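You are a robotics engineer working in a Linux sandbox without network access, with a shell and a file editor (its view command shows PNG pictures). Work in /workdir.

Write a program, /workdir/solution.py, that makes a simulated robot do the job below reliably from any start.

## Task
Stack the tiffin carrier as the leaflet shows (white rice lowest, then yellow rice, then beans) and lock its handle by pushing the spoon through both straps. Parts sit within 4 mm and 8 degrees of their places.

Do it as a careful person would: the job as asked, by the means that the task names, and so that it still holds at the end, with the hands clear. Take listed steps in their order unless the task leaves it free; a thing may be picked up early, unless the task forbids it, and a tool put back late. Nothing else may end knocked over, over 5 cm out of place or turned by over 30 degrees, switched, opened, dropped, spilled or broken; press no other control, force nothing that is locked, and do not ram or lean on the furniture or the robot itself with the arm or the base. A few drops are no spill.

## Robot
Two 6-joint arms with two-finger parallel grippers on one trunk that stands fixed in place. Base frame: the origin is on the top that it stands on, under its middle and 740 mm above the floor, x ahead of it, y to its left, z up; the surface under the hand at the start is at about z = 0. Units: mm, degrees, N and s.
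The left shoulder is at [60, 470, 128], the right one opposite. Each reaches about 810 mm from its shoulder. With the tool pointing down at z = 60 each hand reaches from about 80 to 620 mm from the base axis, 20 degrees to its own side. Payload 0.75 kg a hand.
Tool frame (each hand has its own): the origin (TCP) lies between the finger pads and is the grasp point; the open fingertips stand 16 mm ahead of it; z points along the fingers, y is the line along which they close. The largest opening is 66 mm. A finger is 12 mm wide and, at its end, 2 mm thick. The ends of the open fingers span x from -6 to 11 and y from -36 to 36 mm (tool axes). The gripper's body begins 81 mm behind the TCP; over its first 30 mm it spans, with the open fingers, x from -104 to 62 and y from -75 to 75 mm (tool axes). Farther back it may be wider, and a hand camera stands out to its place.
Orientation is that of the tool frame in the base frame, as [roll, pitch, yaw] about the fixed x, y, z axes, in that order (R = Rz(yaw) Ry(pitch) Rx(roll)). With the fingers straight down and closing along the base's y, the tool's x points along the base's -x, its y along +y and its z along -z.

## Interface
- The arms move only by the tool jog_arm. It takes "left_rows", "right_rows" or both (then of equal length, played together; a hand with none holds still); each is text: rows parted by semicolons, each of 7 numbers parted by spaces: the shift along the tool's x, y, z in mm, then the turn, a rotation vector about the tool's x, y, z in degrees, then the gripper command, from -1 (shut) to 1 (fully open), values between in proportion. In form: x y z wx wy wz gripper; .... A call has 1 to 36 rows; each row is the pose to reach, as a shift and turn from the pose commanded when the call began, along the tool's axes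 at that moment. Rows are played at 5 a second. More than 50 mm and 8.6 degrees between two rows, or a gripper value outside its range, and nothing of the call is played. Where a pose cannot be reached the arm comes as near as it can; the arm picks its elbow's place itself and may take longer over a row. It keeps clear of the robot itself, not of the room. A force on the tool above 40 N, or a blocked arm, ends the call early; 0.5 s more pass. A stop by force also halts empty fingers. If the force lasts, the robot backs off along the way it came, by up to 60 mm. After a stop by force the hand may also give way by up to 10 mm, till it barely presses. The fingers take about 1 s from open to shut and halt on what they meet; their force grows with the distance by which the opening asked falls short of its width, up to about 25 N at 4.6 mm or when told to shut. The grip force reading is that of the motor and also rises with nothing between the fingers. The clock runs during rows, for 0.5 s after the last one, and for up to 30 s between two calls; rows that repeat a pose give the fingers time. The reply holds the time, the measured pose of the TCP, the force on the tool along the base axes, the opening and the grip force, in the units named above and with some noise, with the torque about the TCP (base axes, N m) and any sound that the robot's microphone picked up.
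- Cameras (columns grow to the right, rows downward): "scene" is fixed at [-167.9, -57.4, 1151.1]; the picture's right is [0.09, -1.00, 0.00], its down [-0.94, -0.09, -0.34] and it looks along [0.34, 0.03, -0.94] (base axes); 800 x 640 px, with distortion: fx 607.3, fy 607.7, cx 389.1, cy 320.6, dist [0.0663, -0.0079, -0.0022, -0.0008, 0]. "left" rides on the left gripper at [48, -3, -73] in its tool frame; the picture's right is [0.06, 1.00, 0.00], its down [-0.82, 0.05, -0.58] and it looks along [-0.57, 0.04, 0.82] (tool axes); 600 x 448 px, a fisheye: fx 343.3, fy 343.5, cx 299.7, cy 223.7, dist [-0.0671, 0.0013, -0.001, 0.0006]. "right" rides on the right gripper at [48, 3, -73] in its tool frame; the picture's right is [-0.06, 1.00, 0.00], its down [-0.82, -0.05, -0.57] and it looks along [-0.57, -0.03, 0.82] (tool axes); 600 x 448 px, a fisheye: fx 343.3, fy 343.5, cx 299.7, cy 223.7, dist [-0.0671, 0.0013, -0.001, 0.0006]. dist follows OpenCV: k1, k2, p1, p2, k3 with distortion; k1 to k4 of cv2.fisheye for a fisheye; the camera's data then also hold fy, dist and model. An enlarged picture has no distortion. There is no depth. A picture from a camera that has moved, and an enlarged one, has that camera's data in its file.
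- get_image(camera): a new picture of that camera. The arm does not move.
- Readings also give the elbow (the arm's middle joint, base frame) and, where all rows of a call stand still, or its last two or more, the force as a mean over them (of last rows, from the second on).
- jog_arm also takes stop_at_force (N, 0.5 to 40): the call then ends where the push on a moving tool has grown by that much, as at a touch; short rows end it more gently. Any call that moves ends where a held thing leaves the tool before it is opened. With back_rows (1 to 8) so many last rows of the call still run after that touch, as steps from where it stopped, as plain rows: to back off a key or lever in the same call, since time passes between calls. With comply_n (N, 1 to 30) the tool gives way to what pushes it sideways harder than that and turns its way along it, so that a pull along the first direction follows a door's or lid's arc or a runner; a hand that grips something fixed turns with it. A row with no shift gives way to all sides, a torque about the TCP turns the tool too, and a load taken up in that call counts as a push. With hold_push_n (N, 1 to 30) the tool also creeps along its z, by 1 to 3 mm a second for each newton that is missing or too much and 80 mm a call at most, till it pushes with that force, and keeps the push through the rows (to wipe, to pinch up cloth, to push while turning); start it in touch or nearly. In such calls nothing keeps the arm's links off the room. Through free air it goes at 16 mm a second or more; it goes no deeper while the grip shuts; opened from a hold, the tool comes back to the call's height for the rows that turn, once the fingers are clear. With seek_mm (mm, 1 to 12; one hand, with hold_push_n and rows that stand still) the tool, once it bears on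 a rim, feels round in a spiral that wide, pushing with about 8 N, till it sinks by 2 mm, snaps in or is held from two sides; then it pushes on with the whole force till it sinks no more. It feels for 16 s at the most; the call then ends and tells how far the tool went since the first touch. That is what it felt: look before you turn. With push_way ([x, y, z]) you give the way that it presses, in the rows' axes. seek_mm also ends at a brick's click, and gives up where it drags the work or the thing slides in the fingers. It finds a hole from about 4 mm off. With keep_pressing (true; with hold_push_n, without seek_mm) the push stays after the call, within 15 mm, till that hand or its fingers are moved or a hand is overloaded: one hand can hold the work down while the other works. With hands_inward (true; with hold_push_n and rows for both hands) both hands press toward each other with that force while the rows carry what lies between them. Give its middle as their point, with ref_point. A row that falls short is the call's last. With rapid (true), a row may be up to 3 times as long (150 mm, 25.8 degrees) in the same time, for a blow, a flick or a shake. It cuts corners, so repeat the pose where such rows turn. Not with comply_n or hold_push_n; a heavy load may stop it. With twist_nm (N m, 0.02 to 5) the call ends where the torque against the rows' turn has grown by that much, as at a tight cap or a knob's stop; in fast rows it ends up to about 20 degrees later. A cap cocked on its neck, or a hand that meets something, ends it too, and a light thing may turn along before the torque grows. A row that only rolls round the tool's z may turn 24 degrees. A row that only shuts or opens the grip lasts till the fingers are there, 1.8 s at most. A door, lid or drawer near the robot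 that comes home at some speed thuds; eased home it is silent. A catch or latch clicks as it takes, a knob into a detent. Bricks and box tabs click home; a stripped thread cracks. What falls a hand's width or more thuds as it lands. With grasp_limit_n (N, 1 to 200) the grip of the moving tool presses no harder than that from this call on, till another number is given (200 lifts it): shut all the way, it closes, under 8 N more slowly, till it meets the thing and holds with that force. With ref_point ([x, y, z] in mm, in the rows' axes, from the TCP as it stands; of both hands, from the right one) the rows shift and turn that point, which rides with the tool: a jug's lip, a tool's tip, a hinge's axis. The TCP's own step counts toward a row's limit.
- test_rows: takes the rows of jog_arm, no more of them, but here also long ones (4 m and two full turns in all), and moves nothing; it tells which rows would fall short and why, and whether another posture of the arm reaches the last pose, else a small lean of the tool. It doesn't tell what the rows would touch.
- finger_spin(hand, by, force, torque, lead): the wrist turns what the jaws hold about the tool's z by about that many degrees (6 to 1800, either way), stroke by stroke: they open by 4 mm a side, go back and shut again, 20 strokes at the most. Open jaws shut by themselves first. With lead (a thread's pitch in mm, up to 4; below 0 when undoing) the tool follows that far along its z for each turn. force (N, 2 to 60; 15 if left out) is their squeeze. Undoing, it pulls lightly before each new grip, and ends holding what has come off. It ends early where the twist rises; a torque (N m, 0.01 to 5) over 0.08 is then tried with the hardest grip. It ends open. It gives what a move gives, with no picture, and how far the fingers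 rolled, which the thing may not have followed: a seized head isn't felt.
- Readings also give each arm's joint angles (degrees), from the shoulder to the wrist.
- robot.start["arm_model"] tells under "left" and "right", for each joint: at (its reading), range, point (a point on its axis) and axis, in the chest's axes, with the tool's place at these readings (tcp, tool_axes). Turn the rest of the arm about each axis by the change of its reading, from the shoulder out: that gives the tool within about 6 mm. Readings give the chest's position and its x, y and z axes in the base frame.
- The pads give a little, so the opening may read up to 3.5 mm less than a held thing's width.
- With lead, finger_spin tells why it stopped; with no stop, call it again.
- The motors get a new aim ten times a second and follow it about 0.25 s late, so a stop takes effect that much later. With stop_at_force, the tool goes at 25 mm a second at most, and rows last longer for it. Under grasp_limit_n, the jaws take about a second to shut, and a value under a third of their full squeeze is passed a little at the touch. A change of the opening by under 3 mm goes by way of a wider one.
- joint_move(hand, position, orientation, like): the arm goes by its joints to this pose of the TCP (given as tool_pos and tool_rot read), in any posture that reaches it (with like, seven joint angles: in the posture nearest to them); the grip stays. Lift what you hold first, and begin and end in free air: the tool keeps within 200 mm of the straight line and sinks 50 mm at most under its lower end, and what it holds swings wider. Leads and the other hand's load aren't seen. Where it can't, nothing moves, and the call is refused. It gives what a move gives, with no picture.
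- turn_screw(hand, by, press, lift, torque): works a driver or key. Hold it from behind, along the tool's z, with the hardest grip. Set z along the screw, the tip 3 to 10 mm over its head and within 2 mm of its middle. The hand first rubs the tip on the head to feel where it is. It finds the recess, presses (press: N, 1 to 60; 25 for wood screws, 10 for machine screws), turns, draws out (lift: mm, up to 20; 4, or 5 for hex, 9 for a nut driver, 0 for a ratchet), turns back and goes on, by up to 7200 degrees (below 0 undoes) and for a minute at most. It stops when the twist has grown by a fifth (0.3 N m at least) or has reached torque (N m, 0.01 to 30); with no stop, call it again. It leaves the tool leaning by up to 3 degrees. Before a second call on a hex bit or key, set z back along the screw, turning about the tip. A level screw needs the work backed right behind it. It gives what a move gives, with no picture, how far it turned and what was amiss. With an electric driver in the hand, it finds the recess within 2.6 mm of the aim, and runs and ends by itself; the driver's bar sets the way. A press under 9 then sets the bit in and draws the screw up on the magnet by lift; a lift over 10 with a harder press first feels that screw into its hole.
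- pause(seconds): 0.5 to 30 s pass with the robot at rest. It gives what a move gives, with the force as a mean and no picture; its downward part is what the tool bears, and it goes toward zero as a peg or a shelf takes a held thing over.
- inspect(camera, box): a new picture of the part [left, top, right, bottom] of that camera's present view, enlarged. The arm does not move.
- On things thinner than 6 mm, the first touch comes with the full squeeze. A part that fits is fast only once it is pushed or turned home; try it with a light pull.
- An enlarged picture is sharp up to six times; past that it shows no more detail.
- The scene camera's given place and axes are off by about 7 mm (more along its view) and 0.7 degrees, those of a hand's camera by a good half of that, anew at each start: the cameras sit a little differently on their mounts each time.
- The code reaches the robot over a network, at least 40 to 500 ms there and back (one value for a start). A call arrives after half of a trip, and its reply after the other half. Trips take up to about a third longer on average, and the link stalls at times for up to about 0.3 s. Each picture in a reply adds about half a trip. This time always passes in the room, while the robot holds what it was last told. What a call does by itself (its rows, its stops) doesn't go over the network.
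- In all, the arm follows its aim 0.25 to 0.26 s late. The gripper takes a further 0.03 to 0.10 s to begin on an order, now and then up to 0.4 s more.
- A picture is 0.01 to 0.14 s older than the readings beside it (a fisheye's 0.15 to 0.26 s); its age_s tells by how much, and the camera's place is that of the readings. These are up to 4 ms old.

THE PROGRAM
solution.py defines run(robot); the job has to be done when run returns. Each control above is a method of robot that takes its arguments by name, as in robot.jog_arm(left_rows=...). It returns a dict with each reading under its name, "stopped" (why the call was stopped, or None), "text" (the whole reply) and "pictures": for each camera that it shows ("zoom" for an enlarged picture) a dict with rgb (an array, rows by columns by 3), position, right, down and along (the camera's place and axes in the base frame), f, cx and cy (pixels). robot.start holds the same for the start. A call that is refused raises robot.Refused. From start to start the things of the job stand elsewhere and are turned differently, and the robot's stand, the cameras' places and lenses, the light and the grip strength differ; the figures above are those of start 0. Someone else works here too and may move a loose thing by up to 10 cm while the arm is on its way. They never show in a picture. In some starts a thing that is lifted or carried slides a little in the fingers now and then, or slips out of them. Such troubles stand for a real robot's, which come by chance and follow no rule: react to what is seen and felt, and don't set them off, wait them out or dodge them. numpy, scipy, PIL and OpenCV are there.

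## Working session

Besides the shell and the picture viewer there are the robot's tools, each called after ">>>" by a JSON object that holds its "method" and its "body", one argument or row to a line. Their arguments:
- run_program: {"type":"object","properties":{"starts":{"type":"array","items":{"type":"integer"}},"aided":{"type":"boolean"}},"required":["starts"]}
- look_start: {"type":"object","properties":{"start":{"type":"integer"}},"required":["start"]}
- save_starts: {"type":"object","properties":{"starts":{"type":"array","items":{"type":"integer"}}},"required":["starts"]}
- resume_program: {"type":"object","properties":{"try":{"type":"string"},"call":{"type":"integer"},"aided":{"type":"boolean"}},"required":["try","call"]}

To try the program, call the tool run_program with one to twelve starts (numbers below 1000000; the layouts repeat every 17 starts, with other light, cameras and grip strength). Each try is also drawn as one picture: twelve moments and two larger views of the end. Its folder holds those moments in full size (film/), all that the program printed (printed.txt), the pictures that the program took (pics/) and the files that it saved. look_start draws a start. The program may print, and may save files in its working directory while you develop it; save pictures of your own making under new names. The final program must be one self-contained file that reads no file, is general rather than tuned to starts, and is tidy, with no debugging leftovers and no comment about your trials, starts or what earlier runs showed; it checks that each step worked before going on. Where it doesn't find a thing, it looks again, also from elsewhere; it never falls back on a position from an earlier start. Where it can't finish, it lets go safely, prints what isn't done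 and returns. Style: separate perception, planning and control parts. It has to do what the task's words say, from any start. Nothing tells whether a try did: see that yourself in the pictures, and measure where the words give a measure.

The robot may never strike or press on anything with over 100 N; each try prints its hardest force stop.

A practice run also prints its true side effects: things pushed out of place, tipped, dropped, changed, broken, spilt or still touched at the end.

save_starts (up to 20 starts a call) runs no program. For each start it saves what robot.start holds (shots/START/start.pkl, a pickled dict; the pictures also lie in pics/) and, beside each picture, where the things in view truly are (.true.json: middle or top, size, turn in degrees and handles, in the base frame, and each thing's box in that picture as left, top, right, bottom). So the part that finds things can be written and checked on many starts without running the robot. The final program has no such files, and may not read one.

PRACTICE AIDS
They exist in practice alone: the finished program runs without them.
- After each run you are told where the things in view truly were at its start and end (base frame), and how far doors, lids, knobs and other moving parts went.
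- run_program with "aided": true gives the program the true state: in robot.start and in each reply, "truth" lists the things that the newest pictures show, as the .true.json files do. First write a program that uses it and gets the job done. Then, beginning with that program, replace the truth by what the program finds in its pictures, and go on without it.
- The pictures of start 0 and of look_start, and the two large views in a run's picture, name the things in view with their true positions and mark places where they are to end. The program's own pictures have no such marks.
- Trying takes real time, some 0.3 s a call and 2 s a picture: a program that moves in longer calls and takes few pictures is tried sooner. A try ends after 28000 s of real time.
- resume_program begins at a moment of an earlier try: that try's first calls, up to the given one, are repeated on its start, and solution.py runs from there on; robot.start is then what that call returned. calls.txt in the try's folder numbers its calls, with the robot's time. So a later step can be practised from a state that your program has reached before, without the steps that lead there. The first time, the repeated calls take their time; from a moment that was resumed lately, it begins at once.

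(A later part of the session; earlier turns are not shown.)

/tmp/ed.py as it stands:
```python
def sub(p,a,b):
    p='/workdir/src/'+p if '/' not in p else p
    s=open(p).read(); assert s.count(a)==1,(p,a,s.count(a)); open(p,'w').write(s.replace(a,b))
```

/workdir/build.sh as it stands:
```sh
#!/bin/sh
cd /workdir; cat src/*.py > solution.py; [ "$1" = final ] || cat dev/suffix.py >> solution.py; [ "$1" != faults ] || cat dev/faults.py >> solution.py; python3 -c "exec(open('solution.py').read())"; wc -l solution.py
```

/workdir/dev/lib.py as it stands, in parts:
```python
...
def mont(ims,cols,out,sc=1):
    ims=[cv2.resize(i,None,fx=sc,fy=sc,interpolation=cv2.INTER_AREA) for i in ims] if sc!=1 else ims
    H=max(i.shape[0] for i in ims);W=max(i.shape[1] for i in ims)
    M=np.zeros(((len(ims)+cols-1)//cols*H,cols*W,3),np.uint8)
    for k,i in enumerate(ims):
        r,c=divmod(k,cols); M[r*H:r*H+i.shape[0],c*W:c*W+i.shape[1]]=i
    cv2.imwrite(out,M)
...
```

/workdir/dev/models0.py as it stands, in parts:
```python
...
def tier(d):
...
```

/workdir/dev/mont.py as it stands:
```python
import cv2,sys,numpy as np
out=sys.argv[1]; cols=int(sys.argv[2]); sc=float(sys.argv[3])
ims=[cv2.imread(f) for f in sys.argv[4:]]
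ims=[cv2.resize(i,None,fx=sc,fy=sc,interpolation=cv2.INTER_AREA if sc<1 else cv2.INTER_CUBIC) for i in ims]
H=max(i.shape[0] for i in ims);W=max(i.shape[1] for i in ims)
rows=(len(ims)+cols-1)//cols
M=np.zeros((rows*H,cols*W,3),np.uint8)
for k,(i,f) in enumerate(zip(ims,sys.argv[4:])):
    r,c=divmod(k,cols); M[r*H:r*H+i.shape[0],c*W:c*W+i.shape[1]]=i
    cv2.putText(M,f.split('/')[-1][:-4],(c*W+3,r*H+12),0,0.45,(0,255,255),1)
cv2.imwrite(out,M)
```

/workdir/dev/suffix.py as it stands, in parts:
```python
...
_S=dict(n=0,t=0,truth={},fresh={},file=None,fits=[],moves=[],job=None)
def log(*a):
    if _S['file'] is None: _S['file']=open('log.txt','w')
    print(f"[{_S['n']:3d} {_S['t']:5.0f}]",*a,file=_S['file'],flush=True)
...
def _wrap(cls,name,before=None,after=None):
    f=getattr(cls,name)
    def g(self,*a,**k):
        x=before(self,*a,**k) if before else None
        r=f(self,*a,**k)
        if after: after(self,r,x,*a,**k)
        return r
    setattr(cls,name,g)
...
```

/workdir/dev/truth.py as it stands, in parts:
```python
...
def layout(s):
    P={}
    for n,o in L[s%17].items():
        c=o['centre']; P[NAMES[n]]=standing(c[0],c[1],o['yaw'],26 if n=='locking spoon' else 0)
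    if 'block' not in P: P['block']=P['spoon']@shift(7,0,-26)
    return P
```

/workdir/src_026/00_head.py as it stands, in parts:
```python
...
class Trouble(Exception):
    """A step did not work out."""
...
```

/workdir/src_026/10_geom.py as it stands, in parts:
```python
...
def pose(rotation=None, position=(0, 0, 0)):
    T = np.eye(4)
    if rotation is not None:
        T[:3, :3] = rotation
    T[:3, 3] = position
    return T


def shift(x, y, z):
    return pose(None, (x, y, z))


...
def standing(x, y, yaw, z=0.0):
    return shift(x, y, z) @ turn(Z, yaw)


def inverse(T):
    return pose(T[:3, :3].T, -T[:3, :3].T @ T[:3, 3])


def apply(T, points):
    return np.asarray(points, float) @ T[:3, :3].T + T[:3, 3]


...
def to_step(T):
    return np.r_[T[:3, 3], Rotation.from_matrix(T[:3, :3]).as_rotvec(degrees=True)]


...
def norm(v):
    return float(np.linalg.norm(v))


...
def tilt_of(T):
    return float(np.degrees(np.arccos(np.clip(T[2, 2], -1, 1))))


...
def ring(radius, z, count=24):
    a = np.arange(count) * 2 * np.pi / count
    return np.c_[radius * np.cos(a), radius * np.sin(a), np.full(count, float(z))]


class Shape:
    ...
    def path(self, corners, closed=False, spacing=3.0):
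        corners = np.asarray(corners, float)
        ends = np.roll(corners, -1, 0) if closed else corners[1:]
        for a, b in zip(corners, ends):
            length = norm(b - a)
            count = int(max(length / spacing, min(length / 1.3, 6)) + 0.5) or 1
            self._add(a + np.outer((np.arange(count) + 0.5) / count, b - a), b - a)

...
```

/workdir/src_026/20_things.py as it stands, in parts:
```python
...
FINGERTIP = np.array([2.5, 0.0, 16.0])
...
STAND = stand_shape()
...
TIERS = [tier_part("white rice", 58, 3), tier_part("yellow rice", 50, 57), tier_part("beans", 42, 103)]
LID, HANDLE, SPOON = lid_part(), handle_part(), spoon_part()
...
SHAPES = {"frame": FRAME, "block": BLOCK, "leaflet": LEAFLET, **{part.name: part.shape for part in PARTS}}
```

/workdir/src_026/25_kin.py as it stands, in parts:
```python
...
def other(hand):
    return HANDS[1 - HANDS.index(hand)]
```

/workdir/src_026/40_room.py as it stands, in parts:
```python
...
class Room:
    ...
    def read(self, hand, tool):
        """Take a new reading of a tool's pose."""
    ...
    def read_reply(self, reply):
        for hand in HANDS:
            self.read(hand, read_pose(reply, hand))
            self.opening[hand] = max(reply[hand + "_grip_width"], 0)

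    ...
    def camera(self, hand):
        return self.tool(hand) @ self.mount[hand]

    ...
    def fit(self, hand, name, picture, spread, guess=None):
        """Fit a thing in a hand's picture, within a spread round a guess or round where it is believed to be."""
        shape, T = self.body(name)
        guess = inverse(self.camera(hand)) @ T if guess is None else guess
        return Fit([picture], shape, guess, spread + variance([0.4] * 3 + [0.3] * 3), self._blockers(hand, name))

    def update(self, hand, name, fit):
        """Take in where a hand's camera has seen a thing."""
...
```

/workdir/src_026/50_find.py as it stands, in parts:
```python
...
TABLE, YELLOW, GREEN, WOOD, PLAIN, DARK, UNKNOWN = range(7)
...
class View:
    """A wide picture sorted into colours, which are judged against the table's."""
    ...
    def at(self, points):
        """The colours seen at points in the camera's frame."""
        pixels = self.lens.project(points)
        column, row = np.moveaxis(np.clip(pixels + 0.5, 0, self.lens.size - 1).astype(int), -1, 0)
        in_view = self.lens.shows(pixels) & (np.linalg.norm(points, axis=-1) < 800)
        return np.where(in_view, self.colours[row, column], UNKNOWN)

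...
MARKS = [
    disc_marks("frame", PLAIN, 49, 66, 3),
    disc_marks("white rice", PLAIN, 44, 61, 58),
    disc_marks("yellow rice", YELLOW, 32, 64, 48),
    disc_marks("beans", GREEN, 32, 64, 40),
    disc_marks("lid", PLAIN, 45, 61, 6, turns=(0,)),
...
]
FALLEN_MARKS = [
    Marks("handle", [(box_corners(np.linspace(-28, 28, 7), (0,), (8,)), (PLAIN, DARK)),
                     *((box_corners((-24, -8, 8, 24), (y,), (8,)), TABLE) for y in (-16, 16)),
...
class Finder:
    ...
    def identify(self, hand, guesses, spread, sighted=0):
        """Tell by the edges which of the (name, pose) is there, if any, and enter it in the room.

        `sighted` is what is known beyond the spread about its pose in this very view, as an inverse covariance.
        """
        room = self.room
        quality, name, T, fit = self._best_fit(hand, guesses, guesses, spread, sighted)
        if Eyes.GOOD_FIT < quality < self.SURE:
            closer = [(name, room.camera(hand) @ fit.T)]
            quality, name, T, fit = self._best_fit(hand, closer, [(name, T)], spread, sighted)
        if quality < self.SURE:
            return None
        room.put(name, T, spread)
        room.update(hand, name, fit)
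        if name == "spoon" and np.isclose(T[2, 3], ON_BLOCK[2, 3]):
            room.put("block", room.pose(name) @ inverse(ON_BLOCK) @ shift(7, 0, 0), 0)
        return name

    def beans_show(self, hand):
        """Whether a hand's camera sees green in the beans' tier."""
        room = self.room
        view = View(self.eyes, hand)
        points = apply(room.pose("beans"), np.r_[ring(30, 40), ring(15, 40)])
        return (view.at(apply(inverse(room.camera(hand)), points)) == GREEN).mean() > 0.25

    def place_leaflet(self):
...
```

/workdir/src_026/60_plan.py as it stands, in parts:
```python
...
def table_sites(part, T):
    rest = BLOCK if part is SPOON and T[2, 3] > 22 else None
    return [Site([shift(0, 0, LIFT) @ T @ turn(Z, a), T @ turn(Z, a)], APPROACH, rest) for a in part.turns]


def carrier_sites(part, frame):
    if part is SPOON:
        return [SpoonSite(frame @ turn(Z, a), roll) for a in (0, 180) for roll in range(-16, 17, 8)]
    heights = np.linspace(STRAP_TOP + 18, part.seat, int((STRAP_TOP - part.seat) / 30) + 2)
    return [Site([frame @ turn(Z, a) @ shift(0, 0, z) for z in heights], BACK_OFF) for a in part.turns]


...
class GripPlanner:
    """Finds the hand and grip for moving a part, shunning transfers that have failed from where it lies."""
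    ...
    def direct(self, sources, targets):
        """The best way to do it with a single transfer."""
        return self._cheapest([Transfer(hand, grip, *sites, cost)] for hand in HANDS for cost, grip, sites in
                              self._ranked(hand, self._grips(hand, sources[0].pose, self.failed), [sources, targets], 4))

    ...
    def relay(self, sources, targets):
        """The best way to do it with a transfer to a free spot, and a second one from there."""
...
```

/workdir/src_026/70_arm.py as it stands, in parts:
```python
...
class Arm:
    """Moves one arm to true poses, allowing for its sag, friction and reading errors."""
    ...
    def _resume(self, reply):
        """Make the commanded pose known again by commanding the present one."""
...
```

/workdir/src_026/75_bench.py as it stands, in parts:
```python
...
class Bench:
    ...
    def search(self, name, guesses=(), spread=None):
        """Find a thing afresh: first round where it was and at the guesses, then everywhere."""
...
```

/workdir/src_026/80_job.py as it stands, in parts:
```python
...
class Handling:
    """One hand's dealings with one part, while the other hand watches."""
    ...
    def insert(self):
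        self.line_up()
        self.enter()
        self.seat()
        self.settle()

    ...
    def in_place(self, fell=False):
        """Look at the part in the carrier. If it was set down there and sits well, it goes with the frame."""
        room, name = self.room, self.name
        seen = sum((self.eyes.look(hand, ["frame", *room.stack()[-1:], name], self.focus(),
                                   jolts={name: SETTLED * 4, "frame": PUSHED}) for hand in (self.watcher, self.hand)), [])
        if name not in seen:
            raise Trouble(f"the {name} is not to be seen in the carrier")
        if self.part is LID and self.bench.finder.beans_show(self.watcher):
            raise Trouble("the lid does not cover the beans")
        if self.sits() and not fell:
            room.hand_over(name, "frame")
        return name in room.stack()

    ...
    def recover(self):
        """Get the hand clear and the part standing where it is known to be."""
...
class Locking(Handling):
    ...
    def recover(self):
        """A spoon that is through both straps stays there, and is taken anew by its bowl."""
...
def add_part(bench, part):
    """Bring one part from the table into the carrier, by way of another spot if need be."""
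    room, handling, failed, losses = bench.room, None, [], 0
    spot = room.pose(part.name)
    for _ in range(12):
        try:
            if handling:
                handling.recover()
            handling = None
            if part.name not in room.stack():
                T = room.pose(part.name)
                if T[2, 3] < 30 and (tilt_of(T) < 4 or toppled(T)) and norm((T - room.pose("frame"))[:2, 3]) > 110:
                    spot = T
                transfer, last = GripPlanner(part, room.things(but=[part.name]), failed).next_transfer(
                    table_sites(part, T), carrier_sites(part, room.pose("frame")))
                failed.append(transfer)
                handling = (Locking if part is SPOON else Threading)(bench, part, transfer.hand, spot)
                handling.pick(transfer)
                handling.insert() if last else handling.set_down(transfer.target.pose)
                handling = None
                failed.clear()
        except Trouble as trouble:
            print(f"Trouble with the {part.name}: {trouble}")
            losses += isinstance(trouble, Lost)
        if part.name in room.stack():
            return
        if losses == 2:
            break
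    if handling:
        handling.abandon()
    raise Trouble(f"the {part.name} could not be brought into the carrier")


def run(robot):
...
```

```bash
cd /workdir; cat dev/suffix.py; cat dev/faults.py
```

```text
# ======== development only ========
import pickle, time as _time, traceback
np.set_printoptions(precision=1, suppress=True, linewidth=200)
_NAMES={'tiffin carrier frame':'frame','deep tiffin tier':'white rice','medium tiffin tier':'yellow rice','shallow tiffin tier':'beans','tiffin lid':'lid','carrier handle':'handle','locking spoon':'spoon','spoon block':'block','leaflet':'leaflet'}
_S=dict(n=0,t=0,truth={},fresh={},file=None,fits=[],moves=[],job=None)
def log(*a):
    if _S['file'] is None: _S['file']=open('log.txt','w')
    print(f"[{_S['n']:3d} {_S['t']:5.0f}]",*a,file=_S['file'],flush=True)
class _Spy:
    def __init__(s,robot):
        s._r=robot; s.start=robot.start; s.Refused=robot.Refused; s._note(robot.start)
    def _note(s,r):
        _S['t']=r.get('time',_S['t'])
        if r.get('truth') is not None:
            tr=r['truth']; tr=tr if isinstance(tr,list) else sum(tr.values(),[])
            _S['fresh']={_NAMES.get(o['name'],o['name']):o for o in tr}; _S['truth'].update(_S['fresh'])
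    def __getattr__(s,k):
        f=getattr(s._r,k)
        def g(**kw):
            r=f(**kw); _S['n']+=1; s._note(r); _S['last']=r
            if r.get('stopped'): log('STOPPED',r['text'][:600])
            elif 'out of reach' in r.get('text',''): log('STOPPED',[l for l in r['text'].split('\n') if 'out of reach' in l],len(str(kw).split(';')))
            elif 'sound' in r and r['sound']: log('SOUND',r['sound'])
            return r
        return g
def _wrap(cls,name,before=None,after=None):
    f=getattr(cls,name)
    def g(self,*a,**k):
        x=before(self,*a,**k) if before else None
        r=f(self,*a,**k)
        if after: after(self,r,x,*a,**k)
        return r
    setattr(cls,name,g)
def _overlay(pic,fit,ok):
    if not hasattr(pic,'im'): pic.im=pic.rgb[:,:,::-1].copy()
    if fit.count:
        px=pic.project(apply(fit.T,fit.points))
        for p,w in zip(px,fit.support):
            cv2.circle(pic.im,tuple(int(v) for v in p*16),14,((0,255,0) if ok else (255,255,0)) if w>0.35 else (0,0,255),-1,cv2.LINE_AA,4)
    cv2.putText(pic.im,str(_S['n']),(4,16),0,0.55,(0,255,255),1)
    cv2.imwrite(f"ov_{_S['n']:03d}.jpg",pic.im,[1,88])
def _fit_after(self,fit,x,hand,name,picture,spread,rival=None):
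    if rival is not None: return
    room=self; guess=inverse(room.camera(hand))@room.pose(name); d=to_step(inverse(guess)@fit.T)
    if room is not _S['job'].room:
        _S.setdefault('trials',[]).append((fit.quality,name,fit,picture))
        if not _S.get('ident'): log(f'   wide {hand[0]} {name:11s} q{fit.quality:.2f} n{fit.count:3d} d{d}'); _S['trials']=[]
        return
    log(f"   fit {hand[0]} {name:11s} q{fit.quality:.2f} n{fit.count:3d} d{d} sd{np.sqrt(np.diag(spread))}")
    _overlay(picture,fit,fit.quality>=Eyes.GOOD_FIT)
    _S['fits'].append(dict(n=_S['n'],hand=hand,name=name,guess=guess,T=fit.T,q=fit.quality,count=fit.count,info=fit.information,spread=spread,
        cam=room.camera(hand),read=dict(room.q),poses={n:room.pose(n) for n in room.poses},holder=dict(room.holder),joints={h:room.joints(h) for h in HANDS},opening=dict(room.opening),truth=_S['fresh']))
_wrap(Room,'fit',after=_fit_after)
def _follow_after(self,r,x,path,touching=False,**k):
    room=self.room; want=path[-1]-x; got=room.joints(self.hand)-x
    e=to_step(inverse(pose(None,tool_pose(self.hand,path[-1])[:3,3]))@pose(None,room.tool(self.hand)[:3,3]))[:3]
    L=_S['last']
    with np.printoptions(precision=2):
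        log(f" move {self.hand[0]} {len(path):2d} want{want} miss{got-want} xyz{e.round(1)} sag{self.sag} F{np.round(L[self.hand+'_wrist_force'])} w{L[self.hand+'_grip_width']}")
    _S['moves'].append(dict(n=_S['n'],hand=self.hand,want=want,got=got,q=room.q[self.hand],sag=self.sag,slack=self.slack,load=self.load,touching=touching,last=path[-1]-(path[-2] if len(path)>1 else x)))
_wrap(Arm,'follow',before=lambda s,*a,**k:s.room.joints(s.hand),after=_follow_after)
_wrap(Arm,'set_jaws',after=lambda s,r,x,o:log(' jaws',s.hand,o,'->',r))
def _true_rel(name):
    a,b=_S['truth'].get('frame'),_S['fresh'].get(name)
    if not a or not b: return ''
    F=standing(a['centre'][0],a['centre'][1],a['yaw'])
    return f"true c{apply(inverse(F),b['centre'])} yaw{wrap(b['yaw']-a['yaw'],180):.0f} tilt{b['tilt']}"
def _watch_after(self,r,x,own=True):
    part=self.part; T=self.in_carrier(); c=(part.shape.low+part.shape.high)/2*[0,0,1]
    e=Rotation.from_matrix(T[:3,:3]).as_euler('xyz',degrees=True); e[2]=wrap(e[2],180)
    F=self.room.pose('frame'); f=_S['truth'].get('frame')
    log(f"  WATCH {part.name} est c{apply(T,c)} rpy{e} z{T[2,3]:.1f} "+(f"tip{self.tip()} " if part is SPOON and self.home is not None else '')+f"{_true_rel(part.name)} F{F[:2,3]}"+(f"{f['centre'][:2]}t{f['tilt']}" if f else ''))
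_wrap(Handling,'watch',after=_watch_after)
_wrap(Handling,'in_place',after=lambda s,r,x,*a:(_watch_after(s,r,x),log('== in_place',s.name,r)))
for _c,_ns in ((Handling,('pick','insert','set_down','release','post_watcher','steer','recover','withdraw','close_on','line_up')),(Bench,('park','search')),(Threading,('seat',)),(Locking,('pierce','mount_ledge','advance','seat'))):
    for _n in _ns: _wrap(_c,_n,before=lambda s,*a,_n=_n,**k:log('==',_n,getattr(s,'name',''),*[v for v in a if isinstance(v,(str,float))]))
_wrap(GripPlanner,'next_transfer',after=lambda s,r,x,*a:log('== plan',s.part.name,r[0].hand,f'cost {r[0].cost:.1f} tilt {180-tilt_of(r[0].grip):.0f} at',apply(r[0].grip,FINGERTIP),'last',r[1],r[0].target.pose[:3,3]))
_wrap(Bench,'__init__',after=lambda s,r,x,robot:_S.update(job=s))
_wrap(Trouble,'__init__',after=lambda s,r,x,*a:log('== TROUBLE',*a))
def _truth_pose(name):
    o=_S['truth'][name]; c=o['centre']
    return standing(c[0],c[1],o['yaw'],c[2]+3 if name=='spoon' else 0)
def _identify_after(self,r,x,hand,rivals,*a):
    tr=_S.pop('trials',[]); out=''; _S['ident']=False
    for n in {t[1] for t in tr}:
        q=sorted([t for t in tr if t[1]==n],key=lambda t:-t[0]); out+=f" {n}: n{q[0][2].count} "+' '.join(f'{t[0]:.2f}' for t in q[:4])
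    log('== identify',r,rivals[0][1][:2,3],out)
    if tr: t=max(tr,key=lambda t:t[0]); _overlay(t[3],t[2],r)
_wrap(Finder,'identify',before=lambda *a:_S.update(ident=True),after=_identify_after)
def _leaf_after(self,r,x):
    room=self.room
    log('== leaflet',sorted(round(float(m[0]),2) for m in LEAFLET_MARKS.matches(room,self.views,0.5)))
    log('== found',{n:[round(float(v),1) for v in (*room.pose(n)[:3,3],heading(room.pose(n)[:3,0]))] for n in room.poses})
    log('== offsets',room.offset)
    if _STOP=='survey': raise Trouble('survey only')
_wrap(Finder,'place_leaflet',after=_leaf_after)
_wrap(Eyes,'_find_loops',after=lambda s,r,x,h,n,p,f:log('== loops',h,n,f'{loop_evidence(f):.0f} -> {loop_evidence(r):.0f} q{f.quality:.2f} -> {r.quality:.2f}',to_step(inverse(f.T)@r.T)))
_wrap(Finder,'beans_show',after=lambda s,r,x,h:log('== beans_show',r))
_STOP=None
_run=run
def run(robot):
    t0=_time.time()
    try: _run(_Spy(robot))
    except Exception: print(traceback.format_exc()[-900:]); log(traceback.format_exc())
    pickle.dump((_S['fits'],_S['moves']),open('log.pkl','wb'))
    print(f"calls {_S['n']} sim {_S['t']:.0f}s real {_time.time()-t0:.0f}s")

# ======== development only: injected faults ========
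_FRAMES={0: (229, -57), 1: (419, 81), 2: (393, 138), 3: (406, -13), 4: (359, 40), 5: (252, 69), 6: (407, 138), 7: (377, 42), 8: (276, 141), 9: (425, -102), 10: (211, 66), 11: (335, 186), 12: (180, -15), 13: (499, 26), 14: (270, 76), 15: (97, 143), 16: (401, -5)}
_FAULTS={15:[('askew','white rice',215,30,0),('askew','yellow rice',215,27,5)],0:[('toss','white rice',215,-30,0),('toss','yellow rice',215,27,0)],1:[('askew','white rice',215,60,40)],
 2:[('askew','white rice',215,85,-20)],4:[('askew','yellow rice',215,28,0)],5:[('toss','yellow rice',215,-28,0)],8:[('askew','beans',215,28,0)],
 9:[('askew','white rice',215,45,-20)],10:[('askew','lid',215,25,0)],11:[('toss','beans',215,-25,0)],12:[('toss','lid',215,-20,0),('askew','handle',215,30,0)],
 16:[('askew','white rice',215,32,0)]}
def _faults():
    if 'faults' not in _S:
        c=_S['truth']['frame']['centre']
        _S['faults']=list(_FAULTS.get(min(_FRAMES,key=lambda s:norm(np.subtract(_FRAMES[s],c[:2]))),[]))
    return _S['faults']
def _fault_watch(self,r,x,own=True):
    for f in _faults():
        if f[0]!='fall' and f[1]==self.name and (self.tip()[0] if self.part is SPOON else self.in_carrier()[2,3])<f[2]:
            _faults().remove(f); log('== FAULT',f); print('FAULT',f)
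            if f[0]=='drop': self.release(BACK_OFF)
            if f[0] in ('askew','toss'):
                side=np.sign(apply(self.grip(),FINGERTIP)[1]) if self.part in TIERS else 1
                off=(turn(Z,-heading(self.home[:3,0])) if self.part is LID else np.eye(4))
                goal=lambda z:self.at(z)@off@shift(0,side*f[3],0)@turn(Z,f[4])@inverse(off)
                self.move(goal(200),pace=5)
                if f[0]=='askew':
                    for z in np.linspace(200,self.part.seat+9,4)[1:]: self.move(goal(z),pace=6)
                self.arm.set_jaws(self.part.opening); self.arm.slide(shift(0,0,min(60,250-self.room.tool(self.hand)[2,3]))@self.room.tool(self.hand)); self.arm.set_jaws(0)
                _S['done']=not _faults()
            raise Trouble('injected')
_wrap(Handling,'watch',after=_fault_watch)
def _fault_follow(self,r,x,path,*a,**k):
    if not self.load: return
    for f in _faults():
        if f[0]=='fall' and f[1]==self.load and self.room.skin(f[1])[:,2].min()>f[2]:
            _faults().remove(f); log('== FAULT',f,self.room.pose(f[1])[:3,3]); print('FAULT',f,self.room.pose(f[1])[:3,3])
            self.set_jaws(48); self.set_jaws(0)
            raise Trouble('injected')
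_wrap(Arm,'follow',after=_fault_follow)

def _fault_done(bench,part,f=add_part):
    f(bench,part)
    if _S.get('done'): raise Trouble('faults are through')
add_part=_fault_done
```

```bash
cd /workdir; python3 - <<'E'
import glob,subprocess
d='runs/027_start1031'
ns=[int(l.split()[0]) for l in open(d+'/calls.txt') if 'inspect' in l or 'get_image' in l]
fs=sorted(glob.glob(d+'/pics/*.png'))[3:]
m=dict(zip(ns,fs)); print([(n,m[n][-12:-9]) for n in ns if n>=150][:12])
subprocess.run(['python3','dev/mont.py','/tmp/m.png','4','0.5']+[m[n] for n in (151,157,158,159,160,164,168,170,180,181,182,240)])
E
```

```text
[(150, '179'), (151, '180'), (157, '187'), (158, '188'), (159, '189'), (160, '191'), (164, '196'), (166, '198'), (168, '200'), (170, '202'), (173, '206'), (175, '208')]
```

View /tmp/m.png

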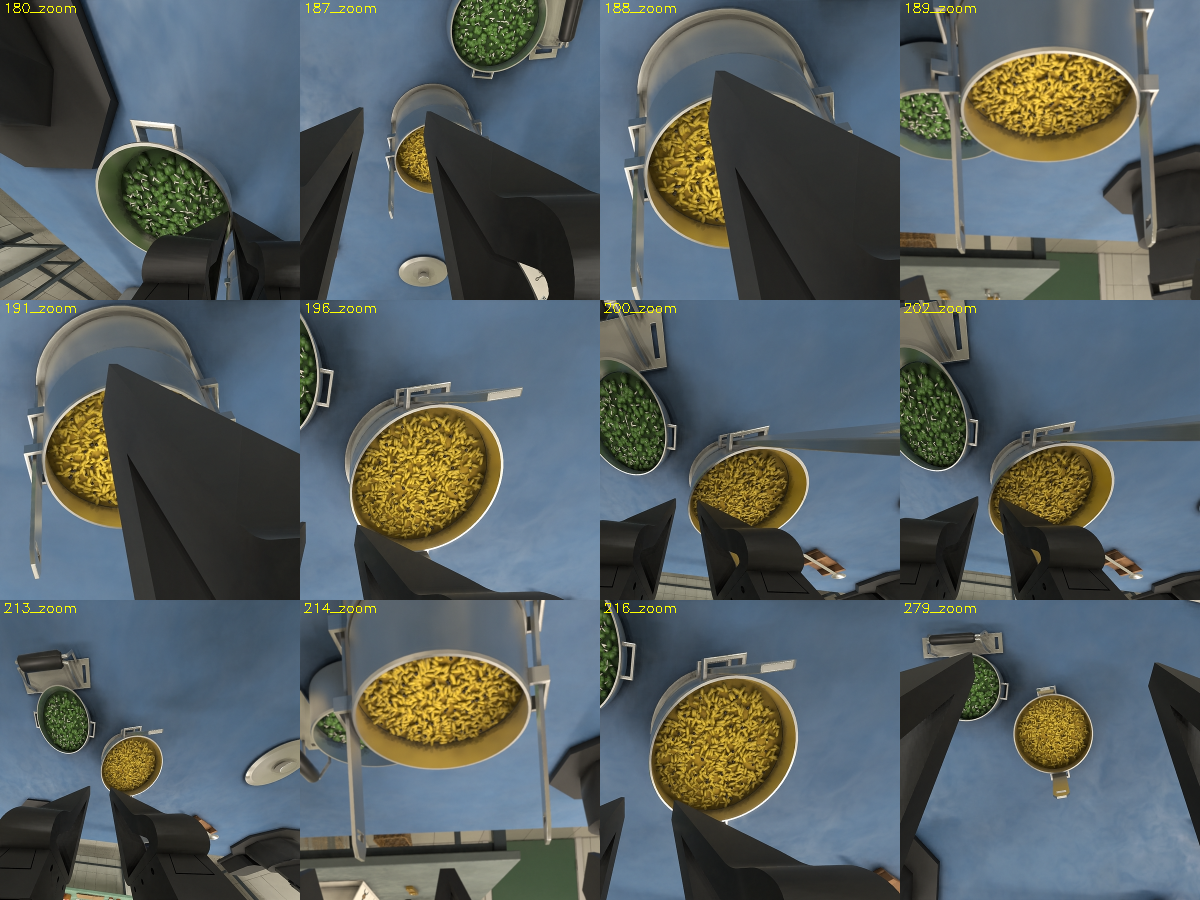

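```bash
cd /workdir; ./build.sh; cat dev/truth.py dev/lib.py; cat > /tmp/t1031.py <<'E'
import sys; sys.path.insert(0,'/workdir/dev')
from truth import *
import time
P=layout(11)
F=standing(333,190,11); P['frame']=F; P['white rice']=F@shift(0,0,3); P['yellow rice']=F@shift(0,0,57); P['beans']=standing(393,326,-93)
part=TIERS[2]
ob=[(SHAPES[n],T) for n,T in P.items() if n!=part.name]+[(STAND,np.eye(4))]
gp=GripPlanner(part,ob); t0=time.time()
src,tg=table_sites(part,P[part.name]),carrier_sites(part,P['frame'])
c,t=gp.direct(src,tg); print(c,t and (t.hand,180-tilt_of(t.grip),apply(t.source.pose@t.grip,FINGERTIP)),time.time()-t0)
c,t=gp.relay(src,tg); print(c,t and (t.hand,180-tilt_of(t.grip),apply(t.source.pose@t.grip,FINGERTIP)),time.time()-t0)
E
cd dev; python3 /tmp/t1031.py
```

```text
2444 solution.py
from lib import *
from layouts import L
NAMES={'tiffin carrier frame':'frame','deep tiffin tier':'white rice','medium tiffin tier':'yellow rice','shallow tiffin tier':'beans','tiffin lid':'lid','carrier handle':'handle','locking spoon':'spoon','spoon block':'block','leaflet':'leaflet'}
def layout(s):
    P={}
    for n,o in L[s%17].items():
        c=o['centre']; P[NAMES[n]]=standing(c[0],c[1],o['yaw'],26 if n=='locking spoon' else 0)
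    if 'block' not in P: P['block']=P['spoon']@shift(7,0,-26)
    return P
import glob, json, pickle, os, sys
_src=''.join(open(f).read() for f in sorted(glob.glob('/workdir/src/*.py')))
exec(compile(_src,'solution_all','exec'),globals())
def load(f):
    d=json.load(open(f[:-4]+'.json')); d['rgb']=cv2.imread(f)[:,:,::-1]; return Picture(d)
def overlay(pic,fits,scale=1):
    im=cv2.resize(pic.rgb[:,:,::-1],None,fx=scale,fy=scale,interpolation=cv2.INTER_CUBIC).copy()
    for shape,T,bl in fits:
        s=EdgeSearch(pic,shape,T,bl,np.eye(6)*1e-4)
        if not s.count: continue
        for p,w in zip(s.pixels,s.support(np.zeros(6))):
            c=tuple(int(v) for v in ((p+0.5)*scale-0.5)*16)
            cv2.circle(im,c,18,(0,255,0) if w>0.35 else (0,0,255),-1,cv2.LINE_AA,4)
    return im
def mont(ims,cols,out,sc=1):
    ims=[cv2.resize(i,None,fx=sc,fy=sc,interpolation=cv2.INTER_AREA) for i in ims] if sc!=1 else ims
    H=max(i.shape[0] for i in ims);W=max(i.shape[1] for i in ims)
    M=np.zeros(((len(ims)+cols-1)//cols*H,cols*W,3),np.uint8)
    for k,i in enumerate(ims):
        r,c=divmod(k,cols); M[r*H:r*H+i.shape[0],c*W:c*W+i.shape[1]]=i
    cv2.imwrite(out,M)
np.set_printoptions(precision=2,suppress=True,linewidth=180)
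0.11111111111110691 ('left', 0.0, array([342.01, 329.37,  25.  ])) 4.815680980682373
0.11111111111110691 ('left', 0.0, array([342.01, 329.37,  25.  ])) 15.711488723754883
```

```bash
cd /workdir; python3 - <<'E'
import sys; sys.path.insert(0,'/tmp')
from ed import sub
sub('50_find.py','''        if quality < self.SURE:
            return None
''','''        if quality < self.SURE or not self.colours_suit(hand, name, room.camera(hand) @ fit.T):
            return None
''')
sub('50_find.py','''    def beans_show(self, hand):
        """Whether a hand's camera sees green in the beans' tier."""
        room = self.room
        view = View(self.eyes, hand)
        points = apply(room.pose("beans"), np.r_[ring(30, 40), ring(15, 40)])
        return (view.at(apply(inverse(room.camera(hand)), points)) == GREEN).mean() > 0.25
''','''    def colours_suit(self, hand, name, T):
        """The round parts are alike in their edges: whether one at T shows the food that it should, and no other."""
        if name not in DISCS:
            return True
        colour, z = DISCS[name].groups[0][1], DISCS[name].middle[2]
        seen = View(self.eyes, hand).at(apply(inverse(self.room.camera(hand)) @ T, np.r_[ring(30, z), ring(15, z)]))
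        least = max((seen < DARK).sum(), 16) / 4
        return colour == next((food for food in (YELLOW, GREEN) if (seen == food).sum() > least), PLAIN)
''')
sub('50_find.py','''FALLEN_MARKS = [
''','''DISCS = {marks.name: marks for marks in MARKS[1:5]}
FALLEN_MARKS = [
''')
sub('80_job.py','''        if self.part is LID and self.bench.finder.beans_show(self.watcher):''','''        if self.part is LID and not self.bench.finder.colours_suit(self.watcher, name, room.pose(name)):''')
sub('80_job.py','''    room, handling, failed, losses = bench.room, None, [], 0
    spot = room.pose(part.name)
    for _ in range(12):
        try:
            if handling:
                handling.recover()
            handling = None
''','''    room, handling, failed, stuck, dead_ends = bench.room, None, [], False, 0
    spot = room.pose(part.name)
    for _ in range(12):
        try:
            if handling:
                handling.recover()
            elif stuck:
                for name in ("frame", part.name):
                    bench.search(name, [(name, room.pose(name))], Handling.LODGED)
            handling, stuck = None, False
''')
sub('80_job.py','''            losses += isinstance(trouble, Lost)
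''','''            stuck = handling is None
            dead_ends += stuck or isinstance(trouble, Lost)
''')
sub('80_job.py','if losses == 2:','if dead_ends == 3:')
E
python3 - <<'E'
import re
p='/workdir/dev/suffix.py'; s=open(p).read()
s=s.replace("""_wrap(Finder,'beans_show',after=lambda s,r,x,h:log('== beans_show',r))""",
"""def _colours(s,h,name,T):
    if name not in DISCS: return ''
    z=DISCS[name].middle[2]; seen=View(s.eyes,h).at(apply(inverse(s.room.camera(h))@T,np.r_[ring(30,z),ring(15,z)]))
    return np.bincount(seen,minlength=7)
_wrap(Finder,'colours_suit',after=lambda s,r,x,h,n,T:n in DISCS and log('== colours',h,n,r,'' if r else _colours(s,h,n,T)))""")
open(p,'w').write(s)
E
cp dev/faults.py dev/faults_askew.py; cat > dev/faults.py <<'E'

# ======== development only: parts let fall at random on their way ========
def _rng():
    if 'rng' not in _S: _S['rng']=np.random.default_rng(int(_S['job'].eyes.lens['left'].rgb.sum())%100000)
    return _S['rng']
def _arm_fault(self,r,x,transfer):
    done=_S.setdefault('dropped',[])
    _S['armed']=None
    if done.count(self.name)<(2 if self.part is SPOON else 1) and _rng().random()<0.75: _S['armed']=[self.name,_rng().uniform(0,_rng().choice([250,600]))]
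_wrap(Handling,'pick',after=_arm_fault)
_wrap(Handling,'steer',before=lambda *a,**k:_S.update(armed=None))
_wrap(Handling,'recover',before=lambda *a,**k:_S.update(armed=None))
def _play(self,commands,_f=Arm._play,**o):
    armed=_S.get('armed')
    if armed and self.load==armed[0] and len(commands)>4:
        last=self.command
        for k,T in enumerate(commands):
            armed[1]-=norm(((T-last)@self.room.poses[self.load])[:3,3]); last=T
            if armed[1]<0:
                name=armed[0]; _S['armed']=None; _S['dropped'].append(name)
                wide=(self.room.opening[self.hand]+16)/33-1
                seq=[(C,self.jaws) for C in commands[:k]]+[(C,wide) for C in (commands[k:]+commands[-1:]*3)[:3]]
                seq=seq+[(seq[-1][0],wide),(seq[-1][0],-1),(seq[-1][0],-1)]
                rows=";".join(" ".join(f"{v:.3f}" for v in (*to_step(inverse(self.command)@C),j)) for C,j in seq)
                reply=self.robot.jog_arm(**{self.hand+'_rows':rows}); self.room.read_reply(reply); self.hangs_free=False; self._resume(reply)
                p=self.room.pose(name)[:3,3]; d=norm((p-self.room.pose('frame')[:3,3])[:2])
                log('== FAULT',name,p,f'{d:.0f}'); print(f'FAULT {name} z{p[2]:.0f} d{d:.0f}')
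                raise Trouble('inj')
    return _f(self,commands,**o)
Arm._play=_play
def _stats(self,r,x,*a):
    if self.part in TIERS:
        log('== own colours',self.name,*[_colours(self.bench.finder,h,self.name,self.room.pose(self.name)) for h in (self.watcher,self.hand)])
_wrap(Handling,'in_place',after=_stats)
E
./build.sh faults; sed -n '/^def add_part/,/^def run/p' src/80_job.py
```

```text
2489 solution.py
def add_part(bench, part):
    """Bring one part from the table into the carrier, by way of another spot if need be."""
    room, handling, failed, stuck, dead_ends = bench.room, None, [], False, 0
    spot = room.pose(part.name)
    for _ in range(12):
        try:
            if handling:
                handling.recover()
            elif stuck:
                for name in ("frame", part.name):
                    bench.search(name, [(name, room.pose(name))], Handling.LODGED)
            handling, stuck = None, False
            if part.name not in room.stack():
                T = room.pose(part.name)
                if T[2, 3] < 30 and (tilt_of(T) < 4 or toppled(T)) and norm((T - room.pose("frame"))[:2, 3]) > 110:
                    spot = T
                transfer, last = GripPlanner(part, room.things(but=[part.name]), failed).next_transfer(
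                    table_sites(part, T), carrier_sites(part, room.pose("frame")))
                failed.append(transfer)
                handling = (Locking if part is SPOON else Threading)(bench, part, transfer.hand, spot)
                handling.pick(transfer)
                handling.insert() if last else handling.set_down(transfer.target.pose)
                handling = None
                failed.clear()
        except Trouble as trouble:
            print(f"Trouble with the {part.name}: {trouble}")
            stuck = handling is None
            dead_ends += stuck or isinstance(trouble, Lost)
        if part.name in room.stack():
            return
        if dead_ends == 3:
            break
    if handling:
        handling.abandon()
    raise Trouble(f"the {part.name} could not be brought into the carrier")


def run(robot):
```

```bash
cd /workdir; python3 - <<'E'
import sys; sys.path.insert(0,'/tmp')
from ed import sub
sub('80_job.py','''                for name in ("frame", part.name):
                    bench.search(name, [(name, room.pose(name))], Handling.LODGED)
''','''                bench.search(part.name, [(part.name, room.pose(part.name))], Handling.LODGED)
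''')
E
./build.sh faults; rm -rf src_028; cp -r src src_028
```

```text
2488 solution.py
```

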